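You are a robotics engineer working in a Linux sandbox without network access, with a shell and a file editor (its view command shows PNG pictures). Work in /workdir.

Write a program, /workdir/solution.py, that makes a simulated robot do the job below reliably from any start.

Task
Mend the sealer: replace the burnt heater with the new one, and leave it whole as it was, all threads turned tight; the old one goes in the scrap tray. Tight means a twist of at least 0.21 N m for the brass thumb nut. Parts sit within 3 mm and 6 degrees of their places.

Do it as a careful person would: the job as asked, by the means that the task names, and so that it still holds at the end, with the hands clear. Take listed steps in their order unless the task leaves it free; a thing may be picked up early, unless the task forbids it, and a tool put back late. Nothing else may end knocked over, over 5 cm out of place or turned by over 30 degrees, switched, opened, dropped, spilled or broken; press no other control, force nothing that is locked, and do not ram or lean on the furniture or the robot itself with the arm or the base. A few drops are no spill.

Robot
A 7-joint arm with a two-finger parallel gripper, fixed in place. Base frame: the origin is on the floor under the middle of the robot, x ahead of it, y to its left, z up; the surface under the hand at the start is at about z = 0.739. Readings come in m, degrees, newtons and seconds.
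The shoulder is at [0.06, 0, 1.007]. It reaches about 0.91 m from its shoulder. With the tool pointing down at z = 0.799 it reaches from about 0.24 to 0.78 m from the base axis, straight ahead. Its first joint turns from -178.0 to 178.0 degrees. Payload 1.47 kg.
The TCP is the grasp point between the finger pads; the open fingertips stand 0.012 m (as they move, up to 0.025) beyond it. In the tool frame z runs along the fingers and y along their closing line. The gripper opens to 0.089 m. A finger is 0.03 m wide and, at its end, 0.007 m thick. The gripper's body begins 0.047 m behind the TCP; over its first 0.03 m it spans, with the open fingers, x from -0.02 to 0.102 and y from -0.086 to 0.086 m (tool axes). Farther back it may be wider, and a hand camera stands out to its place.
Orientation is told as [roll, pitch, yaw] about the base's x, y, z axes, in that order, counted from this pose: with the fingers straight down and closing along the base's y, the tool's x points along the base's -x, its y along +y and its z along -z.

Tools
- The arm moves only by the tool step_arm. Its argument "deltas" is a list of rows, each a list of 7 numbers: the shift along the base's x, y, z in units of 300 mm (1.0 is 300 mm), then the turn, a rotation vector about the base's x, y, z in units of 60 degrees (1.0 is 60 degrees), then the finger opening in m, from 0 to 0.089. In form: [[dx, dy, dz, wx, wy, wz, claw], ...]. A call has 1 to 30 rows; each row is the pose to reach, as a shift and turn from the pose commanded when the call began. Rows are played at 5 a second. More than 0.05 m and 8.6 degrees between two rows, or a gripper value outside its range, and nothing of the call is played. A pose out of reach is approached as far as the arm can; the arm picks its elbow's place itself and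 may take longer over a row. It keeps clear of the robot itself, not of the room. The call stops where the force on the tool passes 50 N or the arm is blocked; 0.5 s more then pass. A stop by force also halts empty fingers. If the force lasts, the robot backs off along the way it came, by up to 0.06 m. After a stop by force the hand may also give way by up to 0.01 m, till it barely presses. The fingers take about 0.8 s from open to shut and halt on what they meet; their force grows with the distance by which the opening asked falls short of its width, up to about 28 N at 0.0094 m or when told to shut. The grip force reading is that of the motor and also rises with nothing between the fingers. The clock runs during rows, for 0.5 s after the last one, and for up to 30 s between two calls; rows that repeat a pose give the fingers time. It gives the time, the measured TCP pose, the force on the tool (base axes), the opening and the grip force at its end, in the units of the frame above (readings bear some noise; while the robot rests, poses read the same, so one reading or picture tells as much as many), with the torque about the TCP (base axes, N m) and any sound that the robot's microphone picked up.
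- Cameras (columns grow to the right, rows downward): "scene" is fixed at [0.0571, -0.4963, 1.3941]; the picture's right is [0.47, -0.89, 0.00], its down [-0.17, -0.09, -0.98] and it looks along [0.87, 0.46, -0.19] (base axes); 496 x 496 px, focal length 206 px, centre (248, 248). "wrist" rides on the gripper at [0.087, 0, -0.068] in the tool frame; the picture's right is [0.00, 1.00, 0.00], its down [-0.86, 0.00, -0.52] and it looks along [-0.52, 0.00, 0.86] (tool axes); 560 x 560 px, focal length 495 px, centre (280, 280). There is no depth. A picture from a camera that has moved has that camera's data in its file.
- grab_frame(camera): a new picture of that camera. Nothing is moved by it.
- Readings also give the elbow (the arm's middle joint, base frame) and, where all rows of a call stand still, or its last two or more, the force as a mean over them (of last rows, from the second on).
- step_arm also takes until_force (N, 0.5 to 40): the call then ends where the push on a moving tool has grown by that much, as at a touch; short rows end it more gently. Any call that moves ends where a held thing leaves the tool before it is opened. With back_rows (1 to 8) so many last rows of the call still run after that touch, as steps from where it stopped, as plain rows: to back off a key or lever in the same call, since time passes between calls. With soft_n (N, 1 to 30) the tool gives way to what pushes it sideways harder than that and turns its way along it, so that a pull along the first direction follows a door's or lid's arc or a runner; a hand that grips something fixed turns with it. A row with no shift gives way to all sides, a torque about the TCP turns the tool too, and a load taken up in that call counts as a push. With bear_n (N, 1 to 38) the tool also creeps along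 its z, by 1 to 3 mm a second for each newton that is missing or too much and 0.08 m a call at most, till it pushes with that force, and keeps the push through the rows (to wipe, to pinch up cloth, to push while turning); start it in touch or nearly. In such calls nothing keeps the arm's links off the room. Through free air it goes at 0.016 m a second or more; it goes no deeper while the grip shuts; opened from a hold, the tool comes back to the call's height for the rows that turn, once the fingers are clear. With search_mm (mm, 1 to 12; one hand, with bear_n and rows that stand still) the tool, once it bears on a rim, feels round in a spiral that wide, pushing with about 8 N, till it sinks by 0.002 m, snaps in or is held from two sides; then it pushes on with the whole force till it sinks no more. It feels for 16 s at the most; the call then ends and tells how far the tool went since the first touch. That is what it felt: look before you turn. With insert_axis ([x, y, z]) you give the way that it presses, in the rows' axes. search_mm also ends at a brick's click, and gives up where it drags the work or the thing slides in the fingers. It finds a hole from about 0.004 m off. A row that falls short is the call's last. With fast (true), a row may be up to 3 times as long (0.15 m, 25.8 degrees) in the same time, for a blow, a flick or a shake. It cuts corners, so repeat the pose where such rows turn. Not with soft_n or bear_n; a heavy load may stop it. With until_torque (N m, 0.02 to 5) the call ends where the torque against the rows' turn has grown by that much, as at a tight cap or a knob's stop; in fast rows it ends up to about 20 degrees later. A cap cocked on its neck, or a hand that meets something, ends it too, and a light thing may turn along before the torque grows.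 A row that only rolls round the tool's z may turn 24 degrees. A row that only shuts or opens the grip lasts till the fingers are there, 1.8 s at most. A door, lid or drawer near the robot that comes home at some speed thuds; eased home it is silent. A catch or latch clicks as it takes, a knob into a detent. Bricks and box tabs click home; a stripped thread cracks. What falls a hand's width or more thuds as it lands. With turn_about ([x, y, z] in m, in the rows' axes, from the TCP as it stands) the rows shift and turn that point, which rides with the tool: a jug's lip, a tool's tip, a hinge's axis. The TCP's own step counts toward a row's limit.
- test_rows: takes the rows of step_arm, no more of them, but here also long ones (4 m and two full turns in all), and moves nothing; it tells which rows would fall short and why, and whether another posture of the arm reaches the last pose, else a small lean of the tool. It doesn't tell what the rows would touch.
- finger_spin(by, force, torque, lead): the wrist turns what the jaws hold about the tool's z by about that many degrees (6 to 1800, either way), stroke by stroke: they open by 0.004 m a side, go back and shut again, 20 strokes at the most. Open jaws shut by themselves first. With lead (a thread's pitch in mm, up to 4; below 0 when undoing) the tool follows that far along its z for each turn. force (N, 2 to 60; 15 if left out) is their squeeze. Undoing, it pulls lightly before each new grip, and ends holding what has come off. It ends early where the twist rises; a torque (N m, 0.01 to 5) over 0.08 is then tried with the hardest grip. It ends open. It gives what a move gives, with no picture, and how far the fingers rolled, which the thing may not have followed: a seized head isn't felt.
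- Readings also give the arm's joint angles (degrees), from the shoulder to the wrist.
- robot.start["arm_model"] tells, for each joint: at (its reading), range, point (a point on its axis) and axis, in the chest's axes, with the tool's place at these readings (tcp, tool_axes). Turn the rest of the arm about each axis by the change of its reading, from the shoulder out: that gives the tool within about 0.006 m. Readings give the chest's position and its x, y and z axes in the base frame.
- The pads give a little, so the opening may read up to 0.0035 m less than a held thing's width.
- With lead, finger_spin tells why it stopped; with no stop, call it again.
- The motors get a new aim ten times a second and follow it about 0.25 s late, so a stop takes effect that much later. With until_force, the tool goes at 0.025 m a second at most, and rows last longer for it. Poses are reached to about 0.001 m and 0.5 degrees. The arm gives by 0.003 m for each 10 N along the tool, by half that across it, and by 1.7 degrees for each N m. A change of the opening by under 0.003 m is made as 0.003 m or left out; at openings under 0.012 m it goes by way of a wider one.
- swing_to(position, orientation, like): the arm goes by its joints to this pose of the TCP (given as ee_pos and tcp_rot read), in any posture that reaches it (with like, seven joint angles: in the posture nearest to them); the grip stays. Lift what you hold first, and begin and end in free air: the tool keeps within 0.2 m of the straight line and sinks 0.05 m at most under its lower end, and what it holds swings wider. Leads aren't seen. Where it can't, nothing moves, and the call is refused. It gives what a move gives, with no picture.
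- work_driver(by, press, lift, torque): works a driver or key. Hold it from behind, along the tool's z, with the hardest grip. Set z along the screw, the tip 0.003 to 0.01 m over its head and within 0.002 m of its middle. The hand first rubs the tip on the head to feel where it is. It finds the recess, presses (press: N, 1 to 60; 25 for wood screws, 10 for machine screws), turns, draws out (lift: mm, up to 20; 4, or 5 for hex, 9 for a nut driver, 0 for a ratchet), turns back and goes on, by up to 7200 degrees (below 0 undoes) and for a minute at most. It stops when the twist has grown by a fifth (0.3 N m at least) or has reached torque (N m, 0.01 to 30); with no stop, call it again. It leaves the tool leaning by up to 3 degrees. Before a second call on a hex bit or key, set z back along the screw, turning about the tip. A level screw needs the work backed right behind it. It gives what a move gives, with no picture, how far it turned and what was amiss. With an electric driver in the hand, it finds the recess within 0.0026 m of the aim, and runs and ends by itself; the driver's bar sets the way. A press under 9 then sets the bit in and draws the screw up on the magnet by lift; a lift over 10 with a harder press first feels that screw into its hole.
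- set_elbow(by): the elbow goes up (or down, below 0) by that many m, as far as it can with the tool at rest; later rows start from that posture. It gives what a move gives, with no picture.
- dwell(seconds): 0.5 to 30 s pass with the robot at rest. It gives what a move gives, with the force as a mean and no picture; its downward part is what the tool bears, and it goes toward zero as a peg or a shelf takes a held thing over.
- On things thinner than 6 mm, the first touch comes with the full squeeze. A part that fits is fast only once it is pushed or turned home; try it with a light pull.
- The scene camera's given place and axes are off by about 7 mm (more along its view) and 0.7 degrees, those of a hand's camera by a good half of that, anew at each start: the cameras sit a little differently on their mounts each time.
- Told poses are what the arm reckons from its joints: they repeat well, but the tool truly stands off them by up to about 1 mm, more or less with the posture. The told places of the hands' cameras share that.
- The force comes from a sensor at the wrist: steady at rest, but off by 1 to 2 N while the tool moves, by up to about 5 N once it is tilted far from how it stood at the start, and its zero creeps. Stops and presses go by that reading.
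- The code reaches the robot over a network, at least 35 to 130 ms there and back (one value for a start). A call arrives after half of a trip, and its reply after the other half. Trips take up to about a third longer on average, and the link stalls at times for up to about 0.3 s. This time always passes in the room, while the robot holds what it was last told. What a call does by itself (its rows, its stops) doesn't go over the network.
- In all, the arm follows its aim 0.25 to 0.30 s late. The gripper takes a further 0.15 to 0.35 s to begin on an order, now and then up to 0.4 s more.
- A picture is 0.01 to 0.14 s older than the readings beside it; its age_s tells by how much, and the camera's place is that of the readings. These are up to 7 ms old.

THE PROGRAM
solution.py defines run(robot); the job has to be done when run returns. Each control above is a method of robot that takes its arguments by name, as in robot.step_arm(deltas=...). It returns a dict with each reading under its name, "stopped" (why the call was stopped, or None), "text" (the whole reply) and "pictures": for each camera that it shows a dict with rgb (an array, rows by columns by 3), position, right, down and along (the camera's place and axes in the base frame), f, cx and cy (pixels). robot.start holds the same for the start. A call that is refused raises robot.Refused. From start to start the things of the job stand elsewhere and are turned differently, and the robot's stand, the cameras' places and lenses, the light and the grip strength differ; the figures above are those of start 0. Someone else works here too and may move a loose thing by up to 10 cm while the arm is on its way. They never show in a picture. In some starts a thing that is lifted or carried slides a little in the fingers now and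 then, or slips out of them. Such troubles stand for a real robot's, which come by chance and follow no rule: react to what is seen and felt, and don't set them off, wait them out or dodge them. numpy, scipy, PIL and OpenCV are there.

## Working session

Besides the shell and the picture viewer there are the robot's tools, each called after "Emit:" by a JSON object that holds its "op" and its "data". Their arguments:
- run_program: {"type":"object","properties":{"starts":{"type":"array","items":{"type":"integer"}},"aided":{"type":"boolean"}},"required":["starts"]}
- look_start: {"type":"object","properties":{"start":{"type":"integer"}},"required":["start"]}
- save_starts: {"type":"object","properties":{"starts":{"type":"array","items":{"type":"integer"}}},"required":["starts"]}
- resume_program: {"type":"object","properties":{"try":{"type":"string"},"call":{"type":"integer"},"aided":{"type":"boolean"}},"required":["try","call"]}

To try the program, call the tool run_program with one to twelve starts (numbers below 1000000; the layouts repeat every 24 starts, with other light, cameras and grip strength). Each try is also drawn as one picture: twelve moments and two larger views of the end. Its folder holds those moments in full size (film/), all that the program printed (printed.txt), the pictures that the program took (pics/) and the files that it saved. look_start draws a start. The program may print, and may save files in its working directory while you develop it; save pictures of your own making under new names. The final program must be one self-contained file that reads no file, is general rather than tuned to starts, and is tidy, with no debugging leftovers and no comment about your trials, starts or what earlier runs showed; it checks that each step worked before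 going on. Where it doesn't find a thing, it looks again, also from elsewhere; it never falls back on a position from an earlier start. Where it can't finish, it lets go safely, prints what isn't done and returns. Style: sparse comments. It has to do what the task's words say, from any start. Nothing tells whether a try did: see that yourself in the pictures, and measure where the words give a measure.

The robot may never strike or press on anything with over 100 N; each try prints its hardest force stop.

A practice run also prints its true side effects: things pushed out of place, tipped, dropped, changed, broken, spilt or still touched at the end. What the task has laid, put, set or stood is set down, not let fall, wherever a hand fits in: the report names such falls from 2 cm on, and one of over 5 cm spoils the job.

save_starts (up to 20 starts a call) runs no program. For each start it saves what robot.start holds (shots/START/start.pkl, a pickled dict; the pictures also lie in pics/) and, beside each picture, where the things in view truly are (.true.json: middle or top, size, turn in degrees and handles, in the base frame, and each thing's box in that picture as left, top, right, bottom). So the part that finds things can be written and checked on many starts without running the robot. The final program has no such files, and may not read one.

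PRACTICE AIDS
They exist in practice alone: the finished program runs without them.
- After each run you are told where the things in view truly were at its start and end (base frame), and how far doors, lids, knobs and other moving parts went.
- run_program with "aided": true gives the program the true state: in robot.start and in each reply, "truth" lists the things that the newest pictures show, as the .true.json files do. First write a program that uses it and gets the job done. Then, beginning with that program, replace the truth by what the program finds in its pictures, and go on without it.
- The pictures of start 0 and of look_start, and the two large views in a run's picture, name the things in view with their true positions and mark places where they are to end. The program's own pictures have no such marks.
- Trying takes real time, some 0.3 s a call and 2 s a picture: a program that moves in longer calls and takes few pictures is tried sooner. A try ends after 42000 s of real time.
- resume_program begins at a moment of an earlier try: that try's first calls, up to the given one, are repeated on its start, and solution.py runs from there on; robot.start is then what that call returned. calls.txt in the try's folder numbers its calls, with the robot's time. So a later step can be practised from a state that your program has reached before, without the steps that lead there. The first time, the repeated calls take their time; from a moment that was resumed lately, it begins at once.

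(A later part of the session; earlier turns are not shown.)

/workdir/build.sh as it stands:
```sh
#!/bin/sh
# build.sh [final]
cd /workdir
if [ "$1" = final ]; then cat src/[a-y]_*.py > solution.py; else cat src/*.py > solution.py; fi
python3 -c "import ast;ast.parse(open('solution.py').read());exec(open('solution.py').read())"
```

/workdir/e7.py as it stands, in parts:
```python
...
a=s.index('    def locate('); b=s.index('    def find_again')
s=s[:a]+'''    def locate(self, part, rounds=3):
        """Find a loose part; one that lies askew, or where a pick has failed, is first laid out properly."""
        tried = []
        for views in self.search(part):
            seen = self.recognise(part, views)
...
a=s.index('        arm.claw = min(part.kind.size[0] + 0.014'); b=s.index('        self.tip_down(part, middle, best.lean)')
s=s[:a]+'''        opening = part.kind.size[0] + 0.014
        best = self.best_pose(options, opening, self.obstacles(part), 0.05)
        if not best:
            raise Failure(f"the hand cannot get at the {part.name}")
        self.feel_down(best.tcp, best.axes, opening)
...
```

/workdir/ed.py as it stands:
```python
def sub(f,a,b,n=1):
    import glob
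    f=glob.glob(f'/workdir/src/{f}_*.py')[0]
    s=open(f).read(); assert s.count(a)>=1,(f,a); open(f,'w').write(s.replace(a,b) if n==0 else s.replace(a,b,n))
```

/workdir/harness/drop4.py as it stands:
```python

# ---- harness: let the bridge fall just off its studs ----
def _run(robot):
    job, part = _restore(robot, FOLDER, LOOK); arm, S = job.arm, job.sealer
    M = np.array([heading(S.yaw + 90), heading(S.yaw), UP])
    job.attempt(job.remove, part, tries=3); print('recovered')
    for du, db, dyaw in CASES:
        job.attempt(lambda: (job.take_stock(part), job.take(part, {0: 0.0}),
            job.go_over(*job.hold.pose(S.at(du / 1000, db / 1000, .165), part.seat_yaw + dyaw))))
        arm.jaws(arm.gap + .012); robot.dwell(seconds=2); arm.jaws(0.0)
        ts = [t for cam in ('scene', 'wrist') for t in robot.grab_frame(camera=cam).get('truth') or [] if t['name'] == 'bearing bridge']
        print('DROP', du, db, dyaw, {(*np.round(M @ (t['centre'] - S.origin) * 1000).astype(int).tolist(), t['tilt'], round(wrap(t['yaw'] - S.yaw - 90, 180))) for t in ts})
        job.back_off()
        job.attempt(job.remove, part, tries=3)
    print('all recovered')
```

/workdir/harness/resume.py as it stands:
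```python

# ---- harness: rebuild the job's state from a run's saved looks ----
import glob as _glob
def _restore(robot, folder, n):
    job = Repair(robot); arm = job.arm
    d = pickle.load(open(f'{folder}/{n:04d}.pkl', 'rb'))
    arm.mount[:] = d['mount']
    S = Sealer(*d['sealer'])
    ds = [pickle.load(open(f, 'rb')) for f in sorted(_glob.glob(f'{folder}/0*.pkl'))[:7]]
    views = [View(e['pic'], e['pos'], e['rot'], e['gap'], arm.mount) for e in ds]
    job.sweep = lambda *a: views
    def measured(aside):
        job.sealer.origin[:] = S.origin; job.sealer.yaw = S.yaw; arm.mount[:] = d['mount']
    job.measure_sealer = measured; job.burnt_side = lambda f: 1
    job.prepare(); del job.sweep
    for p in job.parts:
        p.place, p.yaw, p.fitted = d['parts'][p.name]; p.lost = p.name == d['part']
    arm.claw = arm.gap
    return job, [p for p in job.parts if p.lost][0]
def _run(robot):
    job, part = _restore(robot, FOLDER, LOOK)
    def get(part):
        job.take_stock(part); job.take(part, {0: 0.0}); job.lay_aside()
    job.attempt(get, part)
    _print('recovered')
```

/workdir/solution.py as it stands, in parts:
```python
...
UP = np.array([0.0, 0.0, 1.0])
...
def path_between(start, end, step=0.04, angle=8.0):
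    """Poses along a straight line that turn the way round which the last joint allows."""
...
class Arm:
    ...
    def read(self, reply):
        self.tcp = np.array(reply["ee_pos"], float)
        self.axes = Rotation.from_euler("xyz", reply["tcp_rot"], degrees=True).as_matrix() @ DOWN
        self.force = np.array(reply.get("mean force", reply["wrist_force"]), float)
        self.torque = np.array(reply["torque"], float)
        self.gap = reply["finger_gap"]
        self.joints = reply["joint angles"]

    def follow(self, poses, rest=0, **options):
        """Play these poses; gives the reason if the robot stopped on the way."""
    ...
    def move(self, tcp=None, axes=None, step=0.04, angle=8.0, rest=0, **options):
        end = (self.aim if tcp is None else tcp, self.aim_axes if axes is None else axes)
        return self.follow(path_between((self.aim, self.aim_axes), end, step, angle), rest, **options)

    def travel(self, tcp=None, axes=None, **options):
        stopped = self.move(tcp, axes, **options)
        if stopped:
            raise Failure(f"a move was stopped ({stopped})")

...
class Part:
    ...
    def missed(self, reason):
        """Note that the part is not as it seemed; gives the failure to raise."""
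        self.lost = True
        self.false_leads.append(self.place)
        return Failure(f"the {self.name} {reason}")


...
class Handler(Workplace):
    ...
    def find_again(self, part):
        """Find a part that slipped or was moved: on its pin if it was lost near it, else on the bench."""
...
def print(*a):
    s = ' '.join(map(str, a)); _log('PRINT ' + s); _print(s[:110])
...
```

```bash
cd /workdir && grep -v FIND runs/062_start203/log.txt | sed -n '/DROP -9 -65/,$p' | grep -v -E "back_off|hover_over|look_at.go_over|sight_perched" | sed -e 's/take_stock.find_again.//' -e 's/ T[-0-9.,]* / /' | cut -c1-170 | head -80
```

```text
PRINT DROP -9 -65 -8 {(-33, -71, 8, 13, 4)}
53 LOOK remove.bridge
57 LOOK remove.locate.search.look_at bridge
PRINT Trying again: the bridge is out of the hand's reach
61 LOOK bridge
65 LOOK locate.search.look_at bridge
66 t499 locate.lay_out.make_way.take.pick_up.go_over p99.9,-160.2,86.7 r-0.1,-0.1,-42.1 F0.4,0.6,-0.2 g88.8 q14,13,29,130,-10,40,-88  
67 LOOK locate.lay_out.make_way.take.pick_up.sight left thumb nut
68 t501 locate.lay_out.make_way.take.pick_up.go_over p100.6,-174.8,87.0 r-0.1,-0.1,-42.1 F0.7,1.0,0.1 g88.8 q13,10,30,133,-8,39,-89  
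69 LOOK locate.lay_out.make_way.take.pick_up.sight left thumb nut
70 t503 locate.lay_out.make_way.take.pick_up.reach_down.travel p100.4,-174.7,52.5 r-0.2,-0.1,-42.1 F0.6,0.2,0.2 g45.2 q15,15,28,134,-13,34,-86  
71 t505 locate.lay_out.make_way.take.pick_up.reach_down p100.7,-174.9,27.2 r-0.2,-0.1,-42.1 F0.5,0.5,0.2 g45.2 q16,19,26,134,-17,30,-83  
72 t506 locate.lay_out.make_way.take.pick_up.close_on.jaws p100.5,-174.9,27.2 r-0.2,-0.1,-42.1 F0.7,0.3,0.3 g29.6 q16,19,26,134,-17,30,-83  
73 LOOK locate.lay_out.make_way.take.pick_up.sight left thumb nut
74 t508 locate.lay_out.make_way.take.pick_up.travel p100.8,-175.0,57.2 r-0.2,0.0,-42.2 F0.7,0.8,-0.4 g29.6 q14,14,28,134,-12,34,-86  
75 t510 locate.lay_out.make_way.lay_aside.set_down.go_over p140.4,-180.1,67.1 r-0.2,0.0,-42.1 F0.8,0.5,-0.5 g29.6 q17,12,31,135,-11,35,-82  
76 LOOK locate.lay_out.make_way.lay_aside.set_down.has_slid left thumb nut true-held nut [-0.2 -0.5  0.4] yaw 27.0 tilt 0
77 t512 locate.lay_out.make_way.lay_aside.set_down p140.0,-179.4,31.9 r-0.2,0.0,-42.2 F0.4,0.4,-0.6 g29.6 q19,18,28,135,-17,30,-78  
78 t515 locate.lay_out.make_way.lay_aside.set_down p139.8,-179.7,26.9 r-0.2,-0.1,-42.2 F0.6,0.7,0.4 g29.6 q19,19,28,135,-18,30,-77  stopped in row 9: the force on the too
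79 t516 locate.lay_out.make_way.lay_aside.set_down.let_go.jaws p139.8,-179.7,27.0 r-0.2,-0.1,-42.2 F0.4,0.6,0.0 g45.6 q19,19,28,135,-18,30,-77  
80 t517 locate.lay_out.make_way.lay_aside.set_down.travel p139.9,-180.1,77.0 r-0.2,-0.1,-42.1 F0.3,0.5,0.3 g45.6 q16,11,32,135,-10,37,-83  
81 t522 locate.lay_out.make_way.take.pick_up.go_over p17.1,-151.4,186.1 r-0.3,-0.2,174.0 F0.7,0.7,0.1 g88.8 q9,6,25,119,-2,56,41  
82 t527 locate.lay_out.make_way.take.pick_up.go_over p-64.9,-133.0,88.6 r-0.1,-0.1,77.9 F0.5,0.5,0.1 g88.8 q14,22,12,115,-6,44,131  
83 LOOK locate.lay_out.make_way.take.pick_up.sight new heater
84 t528 locate.lay_out.make_way.take.pick_up.reach_down.travel p-66.2,-133.3,53.9 r-0.1,-0.2,77.9 F0.9,0.4,0.2 g70.8 q12,26,13,116,-9,39,133  
85 t530 locate.lay_out.make_way.take.pick_up.reach_down p-65.6,-133.7,28.5 r-0.1,-0.2,77.9 F0.5,0.6,0.0 g70.8 q13,29,12,116,-10,36,134  
86 t532 locate.lay_out.make_way.take.pick_up.close_on.jaws p-65.7,-133.7,28.9 r-0.1,-0.1,77.9 F0.3,0.4,0.1 g54.8 q13,29,12,116,-10,36,134  
87 LOOK locate.lay_out.make_way.take.pick_up.sight new heater
88 t534 locate.lay_out.make_way.take.pick_up.travel p-66.2,-132.8,58.8 r-0.1,-0.2,77.9 F0.7,0.7,-0.2 g42.4 q13,25,13,115,-8,40,133  stopped in row 3: the held thing left 
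PRINT Trying again: a move was stopped (stopped in row 3: the held thing left the tool; the commanded pose is now the measured one)
PRINT Trying again: the bridge is out of the hand's reach
94 LOOK bridge
98 LOOK locate.search.look_at bridge
99 t560 locate.lay_out.drag.feel_down.go_over p-33.4,-75.9,83.0 r-0.2,48.1,-135.0 F0.6,0.4,0.1 g0.0 q14,23,17,121,141,11,-157  
100 t564 locate.lay_out.drag.feel_down p-33.6,-75.6,37.4 r-0.2,48.1,-135.0 F0.8,-0.0,1.1 g0.0 q26,28,3,121,144,19,-157  stopped in row 17: the force on the tool changed b
101 t565 locate.lay_out.drag.feel_down.travel p-33.8,-75.8,39.9 r-0.2,48.1,-135.0 F0.7,0.5,-0.1 g0.0 q26,28,3,121,144,19,-157  
102 t571 locate.lay_out.drag p-38.4,-94.7,37.2 r0.1,50.4,-134.5 F1.3,7.4,19.9 g0.0 q26,26,1,126,145,25,-160  
103 t572 locate.lay_out.drag.travel p-37.5,-106.4,71.6 r-0.2,48.1,-135.0 F0.3,0.4,-0.1 g0.0 q25,20,3,128,138,18,-152  
PRINT Trying again: a move was stopped (the arm fell short)
108 LOOK bridge
112 LOOK locate.search.look_at bridge
PRINT Trying again: the bridge is out of the hand's reach
116 LOOK locate.search.look_at bridge
117 t608 locate.lay_out.drag.feel_down.go_over p-38.9,-96.2,80.6 r0.2,-0.1,60.1 F0.1,0.4,0.1 g0.0 q64,33,-39,107,27,49,131  
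118 t612 locate.lay_out.drag.feel_down p-39.2,-95.1,34.2 r0.2,-0.1,60.1 F0.7,0.0,1.2 g0.0 q61,38,-35,108,31,44,129  stopped in row 17: the force on the tool changed by as
119 t613 locate.lay_out.drag.feel_down.travel p-39.2,-95.0,36.5 r0.2,-0.2,60.1 F0.3,0.5,0.0 g0.0 q61,37,-35,108,30,44,129  
120 t620 locate.lay_out.drag p-48.9,-142.0,34.2 r0.0,-0.5,60.2 F0.2,3.1,5.8 g0.0 q62,32,-37,118,30,39,125  
121 t621 locate.lay_out.drag.travel p-48.1,-144.4,80.7 r0.2,-0.2,60.1 F0.6,0.7,-0.1 g0.0 q65,26,-41,118,24,45,129  
123 LOOK locate.locate.search.look_at bridge
124 t632 take.pick_up.go_over p-48.4,-146.0,82.6 r-0.1,-0.2,150.7 F0.4,0.2,0.4 g88.8 q57,22,-33,119,18,43,43  
125 LOOK take.pick_up.sight bridge
126 t634 take.pick_up.reach_down.travel p-48.3,-145.4,47.9 r0.0,0.3,150.7 F0.5,0.8,0.1 g43.6 q56,27,-30,119,21,39,41  
127 t636 take.pick_up.reach_down p-48.4,-145.0,45.7 r0.1,0.2,150.7 F0.7,0.2,0.8 g43.6 q55,27,-30,119,21,39,41  stopped in row 3: the force on the tool changed by as much 
PRINT Trying again: the bridge left no room for the fingers
131 LOOK locate.search.look_at bridge
132 t650 locate.lay_out.feel_down.go_over p-48.5,-144.1,75.8 r-0.1,-0.3,151.1 F0.2,0.9,0.0 g48.4 q55,23,-30,118,18,43,43  
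133 t653 locate.lay_out.feel_down p-49.4,-143.3,44.9 r-0.1,-0.3,151.1 F0.5,0.6,0.5 g48.4 q55,28,-30,118,22,39,40  stopped in row 13: the force on the tool changed by as m
134 t654 locate.lay_out.feel_down.travel p-49.2,-143.8,47.3 r-0.1,-0.3,151.1 F0.3,0.4,-0.2 g48.4 q55,27,-30,119,22,39,40  
135 t655 locate.lay_out.close_on.jaws p-49.1,-143.6,47.5 r-0.1,-0.3,151.1 F0.6,0.2,0.1 g0.0 q55,27,-30,119,22,39,40  
PRINT Trying again: the bridge was not gripped
139 LOOK locate.search.look_at bridge
140 t669 locate.lay_out.feel_down.go_over p-48.2,-142.6,76.4 r0.2,0.1,151.2 F0.5,0.5,-0.1 g47.6 q55,23,-30,118,17,43,43  
141 t672 locate.lay_out.feel_down p-48.1,-141.7,45.2 r0.2,0.1,151.2 F0.8,0.5,0.5 g48.0 q55,28,-30,118,21,39,41  stopped in row 13: the force on the tool changed by as muc
142 t673 locate.lay_out.feel_down.travel p-47.3,-142.2,47.1 r0.2,0.1,151.2 F0.3,0.5,0.2 g47.6 q55,27,-30,118,21,39,41  
143 t675 locate.lay_out.close_on.jaws p-47.3,-142.2,47.1 r0.2,0.1,151.2 F0.2,0.6,-0.1 g0.0 q55,27,-30,118,21,39,41  
Traceback (most recent call last):
  File "solution.py", line 1595, in attempt
    return step(*parts)
  File "solution.py", line 1754, in <lambda>
    job.attempt(lambda: (job.take_stock(part), job.take(part, {0: 0.0}),
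                         ~~~~~~~~~~~~~~^^^^^^
  File "solution.py", line 1483, in take_stock
    self.find_again(part)
    ~~~~~~~~~~~~~~~^^^^^^
  File "solution.py", line 1114, in find_again
    self.locate(part)
    ~~~~~~~~~~~^^^^^^
  File "solution.py", line 1022, in locate
    if awkward and self.lay_out(part, views, seen, tried):
                   ~~~~~~~~~~~~^^^^^^^^^^^^^^^^^^^^^^^^^^
```

```bash
cd /workdir && python3 - <<'E'
from ed import sub
sub('f',"""        arm.follow([start] * 4 + path_between(start, (arm.aim + shift, arm.aim_axes), 0.002), bear_n=6)
""","""        way = path_between(start, (arm.aim + shift, arm.aim_axes), 0.002)
        arm.follow([start] * 4 + way, bear_n=6, insert_axis=[0, 0, -1])
""")
sub('g',"""        if part.lost:
            self.find_again(part)

    def remove""","""        for other in (*self.nuts, self.new, *self.stack[::-1], part):
            if other.lost:
                self.find_again(other)

    def remove""")
E
./build.sh && cat harness/resume.py harness/drop4.py | sed 's/tries=3/tries=8/' >> solution.py && echo "FOLDER='/workdir/runs/055_start203'; LOOK=198; CASES=[(-9,-65,-8),(-60,-65,0),(-20,-60,5),(0,-50,0),(-9,-65,-8),(10,-62,-3)]" >> solution.py
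```

```text
(no output)
```

Emit:
{"op": "resume_program", "data": {"try": "055_start203", "call": 196, "aided": true}}

```text
start 203: the program ran to its end; ended at 971 s after 285 calls; force stops 0; side effects: fin bridge was dropped, not set down; picture: runs/063_start203/film.png
truly, at the start (base frame, m): insulating washer middle [0.551, 0.387, 0.778], turned -42.0 degrees; insulating washer middle [0.602, 0.341, 0.778], turned -42.0 degrees; heater middle [0.537, 0.222, 0.744], turned 35.0 degrees; heater middle [0.602, 0.341, 0.794], turned -42.0 degrees; knurled fin wheel middle [0.551, 0.387, 0.818], turned -42.0 degrees; knurled fin wheel middle [0.602, 0.341, 0.818], turned -42.0 degrees; bearing bridge middle [0.577, 0.364, 0.85], turned -42.0 degrees; brass thumb nut middle [0.502, 0.431, 0.862], turned -42.0 degrees; brass thumb nut middle [0.651, 0.297, 0.862], turned -42.0 degrees; burnt heater middle [0.551, 0.388, 0.794], turned -42.0 degrees; scrap tray top [0.36, 0.498, 0.737], turned -100.0 degrees; scrap tray middle [0.36, 0.498, 0.748], turned -100.0 degrees
truly, at the end (base frame, m): 
recovered
DROP -9 -65 -8 {(-7, -73, 5, 0, -1)}
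Trying again: the bridge is out of the hand's reach
Trying again: a move was stopped (the arm fell short)
DROP -60 -65 0 {(-59, -67, 5, 0, 2)}
Trying again: the bridge is out of the hand's reach
DROP -20 -60 5 {(-23, -76, 5, 0, 0)}
Trying again: the bridge is out of the hand's reach
Trying again: the bridge left no room for the fingers
DROP 0 -50 0 {(5, -104, 5, 0, 4)}
Trying again: the bridge is out of the hand's reach
Trying again: the bridge left no room for the fingers
DROP -9 -65 -8 {(-8, -70, 8, 13, -3)}
Trying again: the bridge is out of the hand's reach
DROP 10 -62 -3 {(16, -79, 8, 13, 8)}
all recovered
```

```bash
cd /workdir && f(){ sed -e 's/take_stock.find_again.//' -e 's/ T[-0-9.,]* / /' | cut -c1-190; }; grep -E "drag(\.travel)? p" runs/063_start203/log.txt | f; grep -B9 "left no room" runs/063_start203/log.txt | grep -v back_off | f
```

```text
73 t521 locate.lay_out.drag p-5.9,-124.3,37.1 r0.1,49.0,-134.7 F1.1,2.9,5.4 g0.0 q28,36,-8,144,-28,-50,6  
74 t522 locate.lay_out.drag.travel p-6.0,-127.5,83.0 r0.1,48.3,-134.8 F1.0,0.5,-0.1 g0.0 q26,25,-8,148,-33,-43,9  
117 t612 locate.lay_out.drag p-60.8,-117.8,37.5 r-0.2,48.5,-134.9 F0.8,2.4,5.1 g0.0 q25,24,-1,128,138,25,-155  
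118 t614 locate.lay_out.drag.travel p-60.2,-120.4,83.0 r-0.3,47.9,-135.0 F0.6,0.3,-0.2 g0.0 q24,17,1,130,130,19,-146  
153 t688 locate.lay_out.drag p-14.1,-110.7,37.5 r0.3,48.5,-134.9 F1.2,2.7,5.9 g0.0 q33,23,-4,130,149,24,-160  
154 t690 locate.lay_out.drag.travel p-13.9,-113.8,82.8 r0.3,47.8,-134.9 F0.5,0.5,0.0 g0.0 q33,16,-2,131,142,17,-153  
205 t804 locate.lay_out.drag p-3.8,-156.4,35.5 r-0.3,5.4,75.1 F0.7,2.6,5.9 g0.0 q34,23,-2,122,-5,39,141  
206 t805 locate.lay_out.drag.travel p-3.8,-160.4,80.4 r0.0,5.9,75.1 F1.0,0.3,-0.2 g0.0 q34,17,-2,122,-5,46,140  
261 t930 locate.lay_out.drag p-4.9,-120.8,37.3 r0.2,48.9,-134.8 F0.4,2.9,6.4 g0.0 q39,22,-9,133,150,26,-159  
262 t931 locate.lay_out.drag.travel p-4.7,-124.5,83.3 r0.0,48.0,-135.1 F0.6,0.3,0.1 g0.0 q39,14,-8,134,143,18,-152  
156 LOOK locate.locate.search.look_at bridge
   FIND 0.94 [-49.3  25.  -22.5] y136.8 | 0.64 [-33.7  91.6 -15.7] y136.9
157 t699 take.pick_up.go_over p-24.9,-118.2,82.2 r-0.1,-0.5,136.8 F0.5,0.9,0.4 g88.8 q28,22,2,115,-0,43,73  
158 LOOK take.pick_up.sight bridge
   FIND 0.81 [ 0.1  0.2 -0. ] y136.8 | 0.32 [56.3  0.2 -0.5] y136.8
159 t700 take.pick_up.reach_down.travel p-25.0,-118.5,47.4 r-0.1,-0.5,136.8 F-0.0,0.6,0.0 g44.0 q28,26,2,116,-0,38,73  
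160 t703 take.pick_up.reach_down p-25.0,-118.1,24.0 r-0.1,-0.5,136.8 F0.7,0.7,0.6 g44.0 q28,29,2,116,-1,36,73  stopped in row 7: the force on the tool changed by as much as 
PRINT Trying again: the bridge left no room for the fingers
--
208 LOOK locate.locate.search.look_at bridge
   FIND 0.93 [-43.2  13.9 -11.4] y140.0 | 0.61 [-23.9  79.9  -6.3] y140.0
209 t816 take.pick_up.go_over p1.1,-154.8,81.7 r0.2,-0.1,140.2 F0.3,0.3,0.3 g88.4 q28,15,3,125,-1,40,72  
210 LOOK take.pick_up.sight bridge
   FIND 0.80 [ 0.4  0.1 -0. ] y140.0 | 0.30 [-9.4 27.4  0.1] y140.0
211 t819 take.pick_up.reach_down.travel p0.7,-154.6,47.1 r0.2,-0.1,140.2 F0.8,0.5,0.1 g44.0 q28,20,3,125,-2,35,72  
212 t821 take.pick_up.reach_down p0.6,-153.8,23.8 r0.2,-0.1,140.2 F0.8,-0.3,1.6 g44.0 q28,23,3,125,-2,32,72  stopped in row 7: the force on the tool changed by as much as 
PRINT Trying again: the bridge left no room for the fingers
```

```bash
cd /workdir && python3 - <<'E'
from ed import sub
sub('f',"""        if arm.move(tcp, step=0.004, until_force=6):
            raise part.missed("left no room for the fingers")
""","""        if arm.move(tcp, step=0.004, until_force=6):
            if arm.tcp[2] > tcp[2] + 0.001:
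                raise part.missed("left no room for the fingers")
            arm.travel(arm.aim + UP * 0.002)
""")
E
./build.sh final && python3 - <<'E'
import ast,re
s=open('/workdir/solution.py').read()
print(len(s.splitlines()),'lines; long:',[i+1 for i,l in enumerate(s.splitlines()) if len(l)>120])
t=ast.parse(s)
names={n.name for n in ast.walk(t) if isinstance(n,(ast.FunctionDef,ast.ClassDef))}|{x.id for n in t.body if isinstance(n,ast.Assign) for tg in n.targets for x in ast.walk(tg) if isinstance(x,ast.Name)}|{(a.asname or a.name) for n in t.body if isinstance(n,(ast.Import,ast.ImportFrom)) for a in n.names}
print('unused',[n for n in names if len(re.findall(r'\b'+n+r'\b',s))<2])
print([l.strip() for l in s.splitlines() if '#' in l or 'print(' in l or 'open(' in l])
E
rm -rf tmp58; cp -r src src_draft8; cat src/b_view.py
```

```text
1647 lines; long: []
unused ['run']
['# The sealer, in metres from its middle and above the bench.', '# size: length, breadth, height; width: across the grip; depth: of the fingertips below the top;', '# outline, face, colour: how the top looks; period: the turn after which it is the same again, 0 if round;', '# plain: the score from which a sighting counts; upright, disc: for an upturned part, its proper kind and', '# how far the middle of its widest disc lies below the top.', '# The deeper a seat lies, the more steeply it is seen and the less sure is its height.', "# Distance and height from the shoulder, the hand's lean and the directions, for each sweep over the bench.", '# A nut is set on at this turn from its first pose, give or take whole facets, so as to seat without catching.', 'print(f"Trying again: {trouble}")', 'print(f"Going on although {trouble}.")', 'print(f"Stopped because {trouble}.")', 'print(f"Not done: {\'; \'.join(undone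)}." if undone else "The sealer is mended.")', 'print(f"The hand was not withdrawn: {trouble}")']


def white_balanced(rgb):
    """Take out the colour cast, judged by the nearly grey mid tones."""
    small = cv2.resize(rgb, (70, 70), interpolation=cv2.INTER_AREA).reshape(-1, 3)
    greys = small[(small.min(1) > 0.7 * small.max(1)) & (small.min(1) > 35) & (small.max(1) < 160)]
    if len(greys) < 100:
        return rgb
    return rgb / np.median(greys / greys.mean(1, keepdims=True), axis=0)


class View:
    """A wrist picture with the hand's pose; `mount` is the shared correction of the camera's seat."""

    HIDDEN, CLEAR, FINGER = 0, 1, 2

    def __init__(self, picture, tcp, axes, gap, mount):
        self.rgb = white_balanced(cv2.GaussianBlur(np.asarray(picture["rgb"], np.float32), (0, 0), 0.6))
        self.focal = picture["f"]
        self.middle = np.array([picture["cx"], picture["cy"]]) - 0.5
        self.told_eye = np.array(picture["position"], float)
        self.told_axes = np.array([picture["right"], picture["down"], picture["along"]], float).T
        self.tcp, self.tool, self.gap, self.mount = tcp, axes, gap, mount
        self.cover = np.full(self.rgb.shape[:2], self.CLEAR, np.uint8)
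        tip = tip_length(gap)
        for side in (-1, 1):
            inner = gap / 2 - 0.001
            pad = lattice([-0.017, 0.017], [inner, inner + 0.013], [tip - 0.04, tip + 0.002])
            link = lattice([-0.019, 0.019], [inner, inner + 0.04], [-0.04, tip - 0.035])
            for box in (pad, link):
                pixels = self.project(tcp + box * [1, side, 1] @ axes.T)
                cv2.fillConvexPoly(self.cover, cv2.convexHull(pixels.astype(np.int32)), self.FINGER)

    @property
    def eye(self):
        return self.told_eye + self.told_axes @ self.mount[:3]

    @property
    def axes(self):
        return self.told_axes @ turn(self.mount[3:])

    def project(self, points):
        local = (points - self.eye) @ self.axes
        return self.middle + self.focal * local[..., :2] / np.maximum(local[..., 2:], 0.005)

    def ground(self, pixels, height):
        """Where the rays through these pixels meet a level plane."""
        flat = (pixels - self.middle) / self.focal
        rays = np.concatenate([flat, np.ones_like(flat[..., :1])], -1) @ self.axes.T
        return self.eye + rays * (height - self.eye[2]) / rays[..., 2:]

    def shade(self, bodies):
        """The pixels that these bodies, each given as points, cover."""
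        mask = np.zeros(self.cover.shape, np.uint8)
        for points in bodies:
            if len(points):
                cv2.fillConvexPoly(mask, cv2.convexHull(self.project(points).round().astype(np.int32)), 1)
        return mask > 0

    def sample(self, points):
        """Colours at these points, and which of them are in sight."""
        pixels = self.project(points).astype(np.float32)
        grid = pixels if pixels.ndim == 3 else pixels[None]
        colours = cv2.remap(self.rgb, grid, None, cv2.INTER_CUBIC, borderMode=cv2.BORDER_REPLICATE)
        cover = cv2.remap(self.cover, grid, None, cv2.INTER_NEAREST).reshape(points.shape[:-1])
        between = np.abs((points - self.tcp) @ self.tool[:, 1]) < self.gap / 2 + 0.002
        return colours.reshape(points.shape), (cover == self.CLEAR) | (cover == self.FINGER) & between


def level_grid(centre, half, cell):
    steps = np.arange(-half, half + cell / 2, cell)
    return centre + lattice(steps, steps, [0.0]).reshape(len(steps), len(steps), 3)


def is_yellow(rgb):
    r, g, b = np.moveaxis(rgb, -1, 0)
    return (r > 30) & (g > 0.42 * r) & (g < 1.05 * r) & (b < 0.62 * g) & (b < 0.5 * r)


def is_brass(rgb):
    r, g, b = np.moveaxis(rgb, -1, 0)
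    return is_yellow(rgb) | (np.minimum(r, g) > 200) & (b < 0.88 * g)


def is_red(rgb):
    r, g, b = np.moveaxis(rgb, -1, 0)
    return (r > 60) & (g < 0.42 * r) & (b < 0.45 * r) & (g - b < 0.17 * r)


def is_blue(rgb):
    r, g, b = np.moveaxis(rgb, -1, 0)
    return (b > 35) & (b > 1.25 * r) & (g > 1.1 * r)


def is_dark(rgb):
    return rgb.max(-1) < 75


def is_grey(rgb):
    return rgb.min(-1) > 0.6 * rgb.max(-1)


def shifted_sum(maps, layers, offsets):
    """Sum of maps[layer], each read at its offset."""
    pad = int(np.abs(offsets).max()) + 1
    padded = np.pad(maps, ((0, 0), (pad, pad), (pad, pad)))
    rows, cols = maps.shape[1:]
    total = np.zeros((rows, cols), np.float32)
    for layer, (i, j) in zip(layers, np.rint(offsets).astype(int) + pad):
        total += padded[layer, i:i + rows, j:j + cols]
    return total


def match_outline(view, outline, face, colour, centre, half, cell, yaws=(0.0,), count=3):
    """Best (score, place, yaw) of a level outline near centre whose face points have that colour."""
    points, normals = outline
    grid = level_grid(centre, half + np.linalg.norm(points, axis=1).max(), cell)
    rgb, seen = view.sample(grid)
    tone = np.log(cv2.GaussianBlur(rgb, (0, 0), 0.7).clip(0) + 25)
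    down, across = np.gradient(tone, axis=(0, 1))
    inside = ndimage.binary_erosion(seen, iterations=2)
    edges = []
    for angle in np.arange(16) * np.pi / 16:
        along = np.linalg.norm(down * np.cos(angle) + across * np.sin(angle), axis=-1)
        aside = np.linalg.norm(across * np.cos(angle) - down * np.sin(angle), axis=-1)
        strength = (along - 2 * aside).clip(0)
        edges.append(np.where(inside, strength / (strength + 0.04), 0.25))
    edges = np.array(edges, np.float32)
    tinted = np.where(seen, colour(rgb), 0.5).astype(np.float32)[None]
    best, best_yaw = np.zeros(seen.shape), np.zeros(seen.shape)
    for yaw in yaws:
        spin = turn(UP * yaw).T
        facing = normals @ spin
        layers = np.rint(np.arctan2(facing[:, 1], facing[:, 0]) * 16 / np.pi).astype(int) % 16
        score = shifted_sum(edges, layers, (points @ spin)[:, :2] / cell) / len(points)
        score *= shifted_sum(tinted, [0] * len(face), (face @ spin)[:, :2] / cell) / len(face)
        best_yaw[score > best] = yaw
        best = np.maximum(best, score)
    best[np.abs(grid - centre).max(-1) > half] = 0.0
    peaks = np.argwhere((best == ndimage.maximum_filter(best, int(0.02 / cell))) & (best > 0.15))
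    peaks = sorted(map(tuple, peaks), key=lambda at: -best[at])[:count]
    return [(best[at], grid[at], best_yaw[at]) for at in peaks]


def trace_edges(view, points, normals, span):
    """For each point the offset along its normal to the clearest edge, and that edge's strength."""
    steps = np.linspace(-span, span, 41)
    rgb, seen = view.sample(points[:, None] + normals[:, None] * steps[:, None])
    slope = ndimage.gaussian_filter1d(np.sqrt(rgb.clip(0) + 10), 1.5, axis=1, order=1, mode="nearest")
    pixel = np.linalg.norm(points - view.eye, axis=1) / view.focal
    slope = np.linalg.norm(slope, axis=-1) * pixel[:, None] / (steps[1] - steps[0])
    best = np.argmax(slope * (1 - 0.5 * (steps / span) ** 2), axis=1)
    rows = np.arange(len(points))
    for _ in range(4):
        best = best.clip(1, len(steps) - 2)
        best += np.argmax(slope[rows[:, None], best[:, None] + [-1, 0, 1]], axis=1) - 1
    peaked = (best > 0) & (best < len(steps) - 1)
    return steps[best], slope[rows, best] * peaked, seen.all(axis=1)


def fit_outline(view, outline, place, yaw=0.0, turns=False, span=0.002):
    """Settle a level outline on the picture's edges: place, yaw and the share of it that fits."""
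    pixel = np.linalg.norm(place - view.eye) / view.focal
    growth, share = 0.0, 0.0
    for reach in (max(span, 3 * pixel), max(span / 2, 2.5 * pixel), 2.5 * pixel):
        points, normals = (part @ turn(UP * yaw).T for part in outline)
        offsets, strength, seen = trace_edges(view, place + points + growth * normals, normals, reach)
        used = seen & (strength > 0.12)
        if used.sum() < 0.25 * len(points):
            return place, yaw, 0.0
        terms = np.column_stack([normals[:, :2], np.ones(len(points)), np.cross(points, normals)[:, 2] * turns])
        weights = used.astype(float)
        for _ in range(8):
            step = np.linalg.lstsq(terms * weights[:, None], offsets * weights, rcond=None)[0]
            errors = (offsets - terms @ step) / pixel
            weights = used / np.sqrt(1 + (errors / 0.5) ** 2)
        place = place + [step[0], step[1], 0.0]
        growth += step[2]
        yaw += np.degrees(step[3])
        share = (used & (np.abs(errors) < 1.2)).sum() / max(seen.sum(), 0.6 * len(points))
    return place, yaw, share


class Sealer:
    """The sealer's frame: origin on the bench, yaw facing away from the robot, u to the left."""

    def __init__(self, origin, yaw):
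        self.origin, self.yaw = np.array(origin, float), yaw

    def at(self, u=0.0, back=0.0, height=0.0):
        return self.origin + heading(self.yaw + 90) * u + heading(self.yaw) * back + UP * height

    def points(self, local):
        return self.origin + local @ np.array([heading(self.yaw + 90), heading(self.yaw), UP])


def spot_sealer(views, bench):
    """Two brass nuts the right way apart over a blue base, or None."""
    nuts = []
    for view in views:
        centre = view.ground(view.middle, bench + NUT_TOP)
        nuts += match_outline(view, circle(NUT_RIM, 32), circle(0.009, 12)[0], is_brass, centre, 0.33, 0.0015)
    base = lattice([-0.1, -0.09, -0.08, 0.08, 0.09, 0.1], [-0.028, -0.02, 0.02, 0.028], [BASE_TOP])
    best, best_score = None, 0.0
    for (first, a, _), (second, b, _) in combinations(nuts, 2):
        misfit = abs(np.linalg.norm(a - b) - 2 * STUD_U)
        if misfit > 0.016 or min(first, second) < 0.5:
            continue
        origin = (a + b) / 2 - UP * NUT_TOP
        sealer = Sealer(origin, yaw_of(origin) + wrap(yaw_of(a - b) + 90 - yaw_of(origin), 180))
        samples = [view.sample(sealer.points(base)) for view in views]
        blue = np.any([is_blue(rgb) & seen for rgb, seen in samples], axis=0).mean()
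        if blue > 0.3 and first + second + blue - 10 * misfit > best_score:
            best, best_score = sealer, first + second + blue - 10 * misfit
    return best


class BenchMap:
    """Which cells of the bench around the sealer look bare, and where the leaflet stands."""

    CELL, HALF = 0.004, 0.6

    def __init__(self, views, sealer):
        self.grid = level_grid(sealer.origin, self.HALF, self.CELL)
        self.bare = np.zeros(self.grid.shape[:2], bool)
        self.white = self.bare.copy()
        near = np.linalg.norm(self.grid - sealer.origin, axis=-1) < 0.25
        samples = [view.sample(self.grid) for view in views]
        level = np.median(np.concatenate([rgb[seen & near].mean(-1) for rgb, seen in samples]))
        for rgb, seen in samples:
            tone = cv2.blur(rgb, (3, 3))
            light = tone.mean(-1)
            even = ndimage.morphological_gradient(light, 3) < 0.25 * level
            neutral = tone.min(-1) > 0.8 * tone.max(-1)
            self.bare |= ndimage.binary_opening(seen & even & neutral & (light > 0.45 * level) & (light < 1.6 * level),
                                                iterations=4)
            self.white |= seen & is_grey(rgb) & (rgb.mean(-1) > 1.6 * level)
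        labels = ndimage.label(self.bare)[0]
        self.bare = labels == np.bincount(labels[near & self.bare], minlength=2).argmax()
        hull = cv2.convexHull(np.argwhere(self.bare)[:, ::-1].astype(np.int32))
        top = cv2.fillConvexPoly(np.zeros(self.bare.shape, np.uint8), hull, 1)
        self.edge_distance = ndimage.distance_transform_edt(np.pad(top, 1))[1:-1, 1:-1] * self.CELL

    def margin(self, points):
        """How far these points lie inside the part of the bench that was seen."""
        cells = np.rint((points - self.grid[0, 0])[..., :2] / self.CELL).astype(int).clip(0, len(self.grid) - 1)
        return self.edge_distance[cells[..., 0], cells[..., 1]]

    def leaflet(self, facing):
        """Points on the leaflet's two sheets, found by its white front edge with bare bench around."""
        sheet = lattice([0.006, 0.012], np.linspace(-0.2, 0.2, 21), [0.0])
        front = lattice([-0.02], np.linspace(-0.2, 0.2, 21), [0.0])
        ends = lattice([0.0, 0.01], [-0.26, -0.24, 0.24, 0.26], [0.0])
        maps = np.array([self.white, self.bare], np.float32)
        best = (0.0, None, None)
        for yaw in facing + np.arange(-40, 41, 2.0):
            to_cells = turn(UP * yaw).T[:, :2] / self.CELL
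            white, before, beside = (shifted_sum(maps, [layer] * len(points), points @ to_cells) / len(points)
                                     for layer, points in ((0, sheet), (1, front), (1, ends)))
            score = white * (0.3 + before) * (0.3 + beside) * (self.edge_distance > 0.0)
            if score.max() > best[0]:
                best = (score.max(), self.grid[np.unravel_index(score.argmax(), score.shape)], yaw)
        score, foot, yaw = best
        if score < 0.3:
            return np.zeros((0, 3))
        slope, along = lattice(np.linspace(-1, 1, 29), np.linspace(-0.22, 0.22, 23)).T
        return foot + np.column_stack([0.096 * (1 + slope), along, 0.265 * (1 - np.abs(slope))]) @ turn(UP * yaw).T
```

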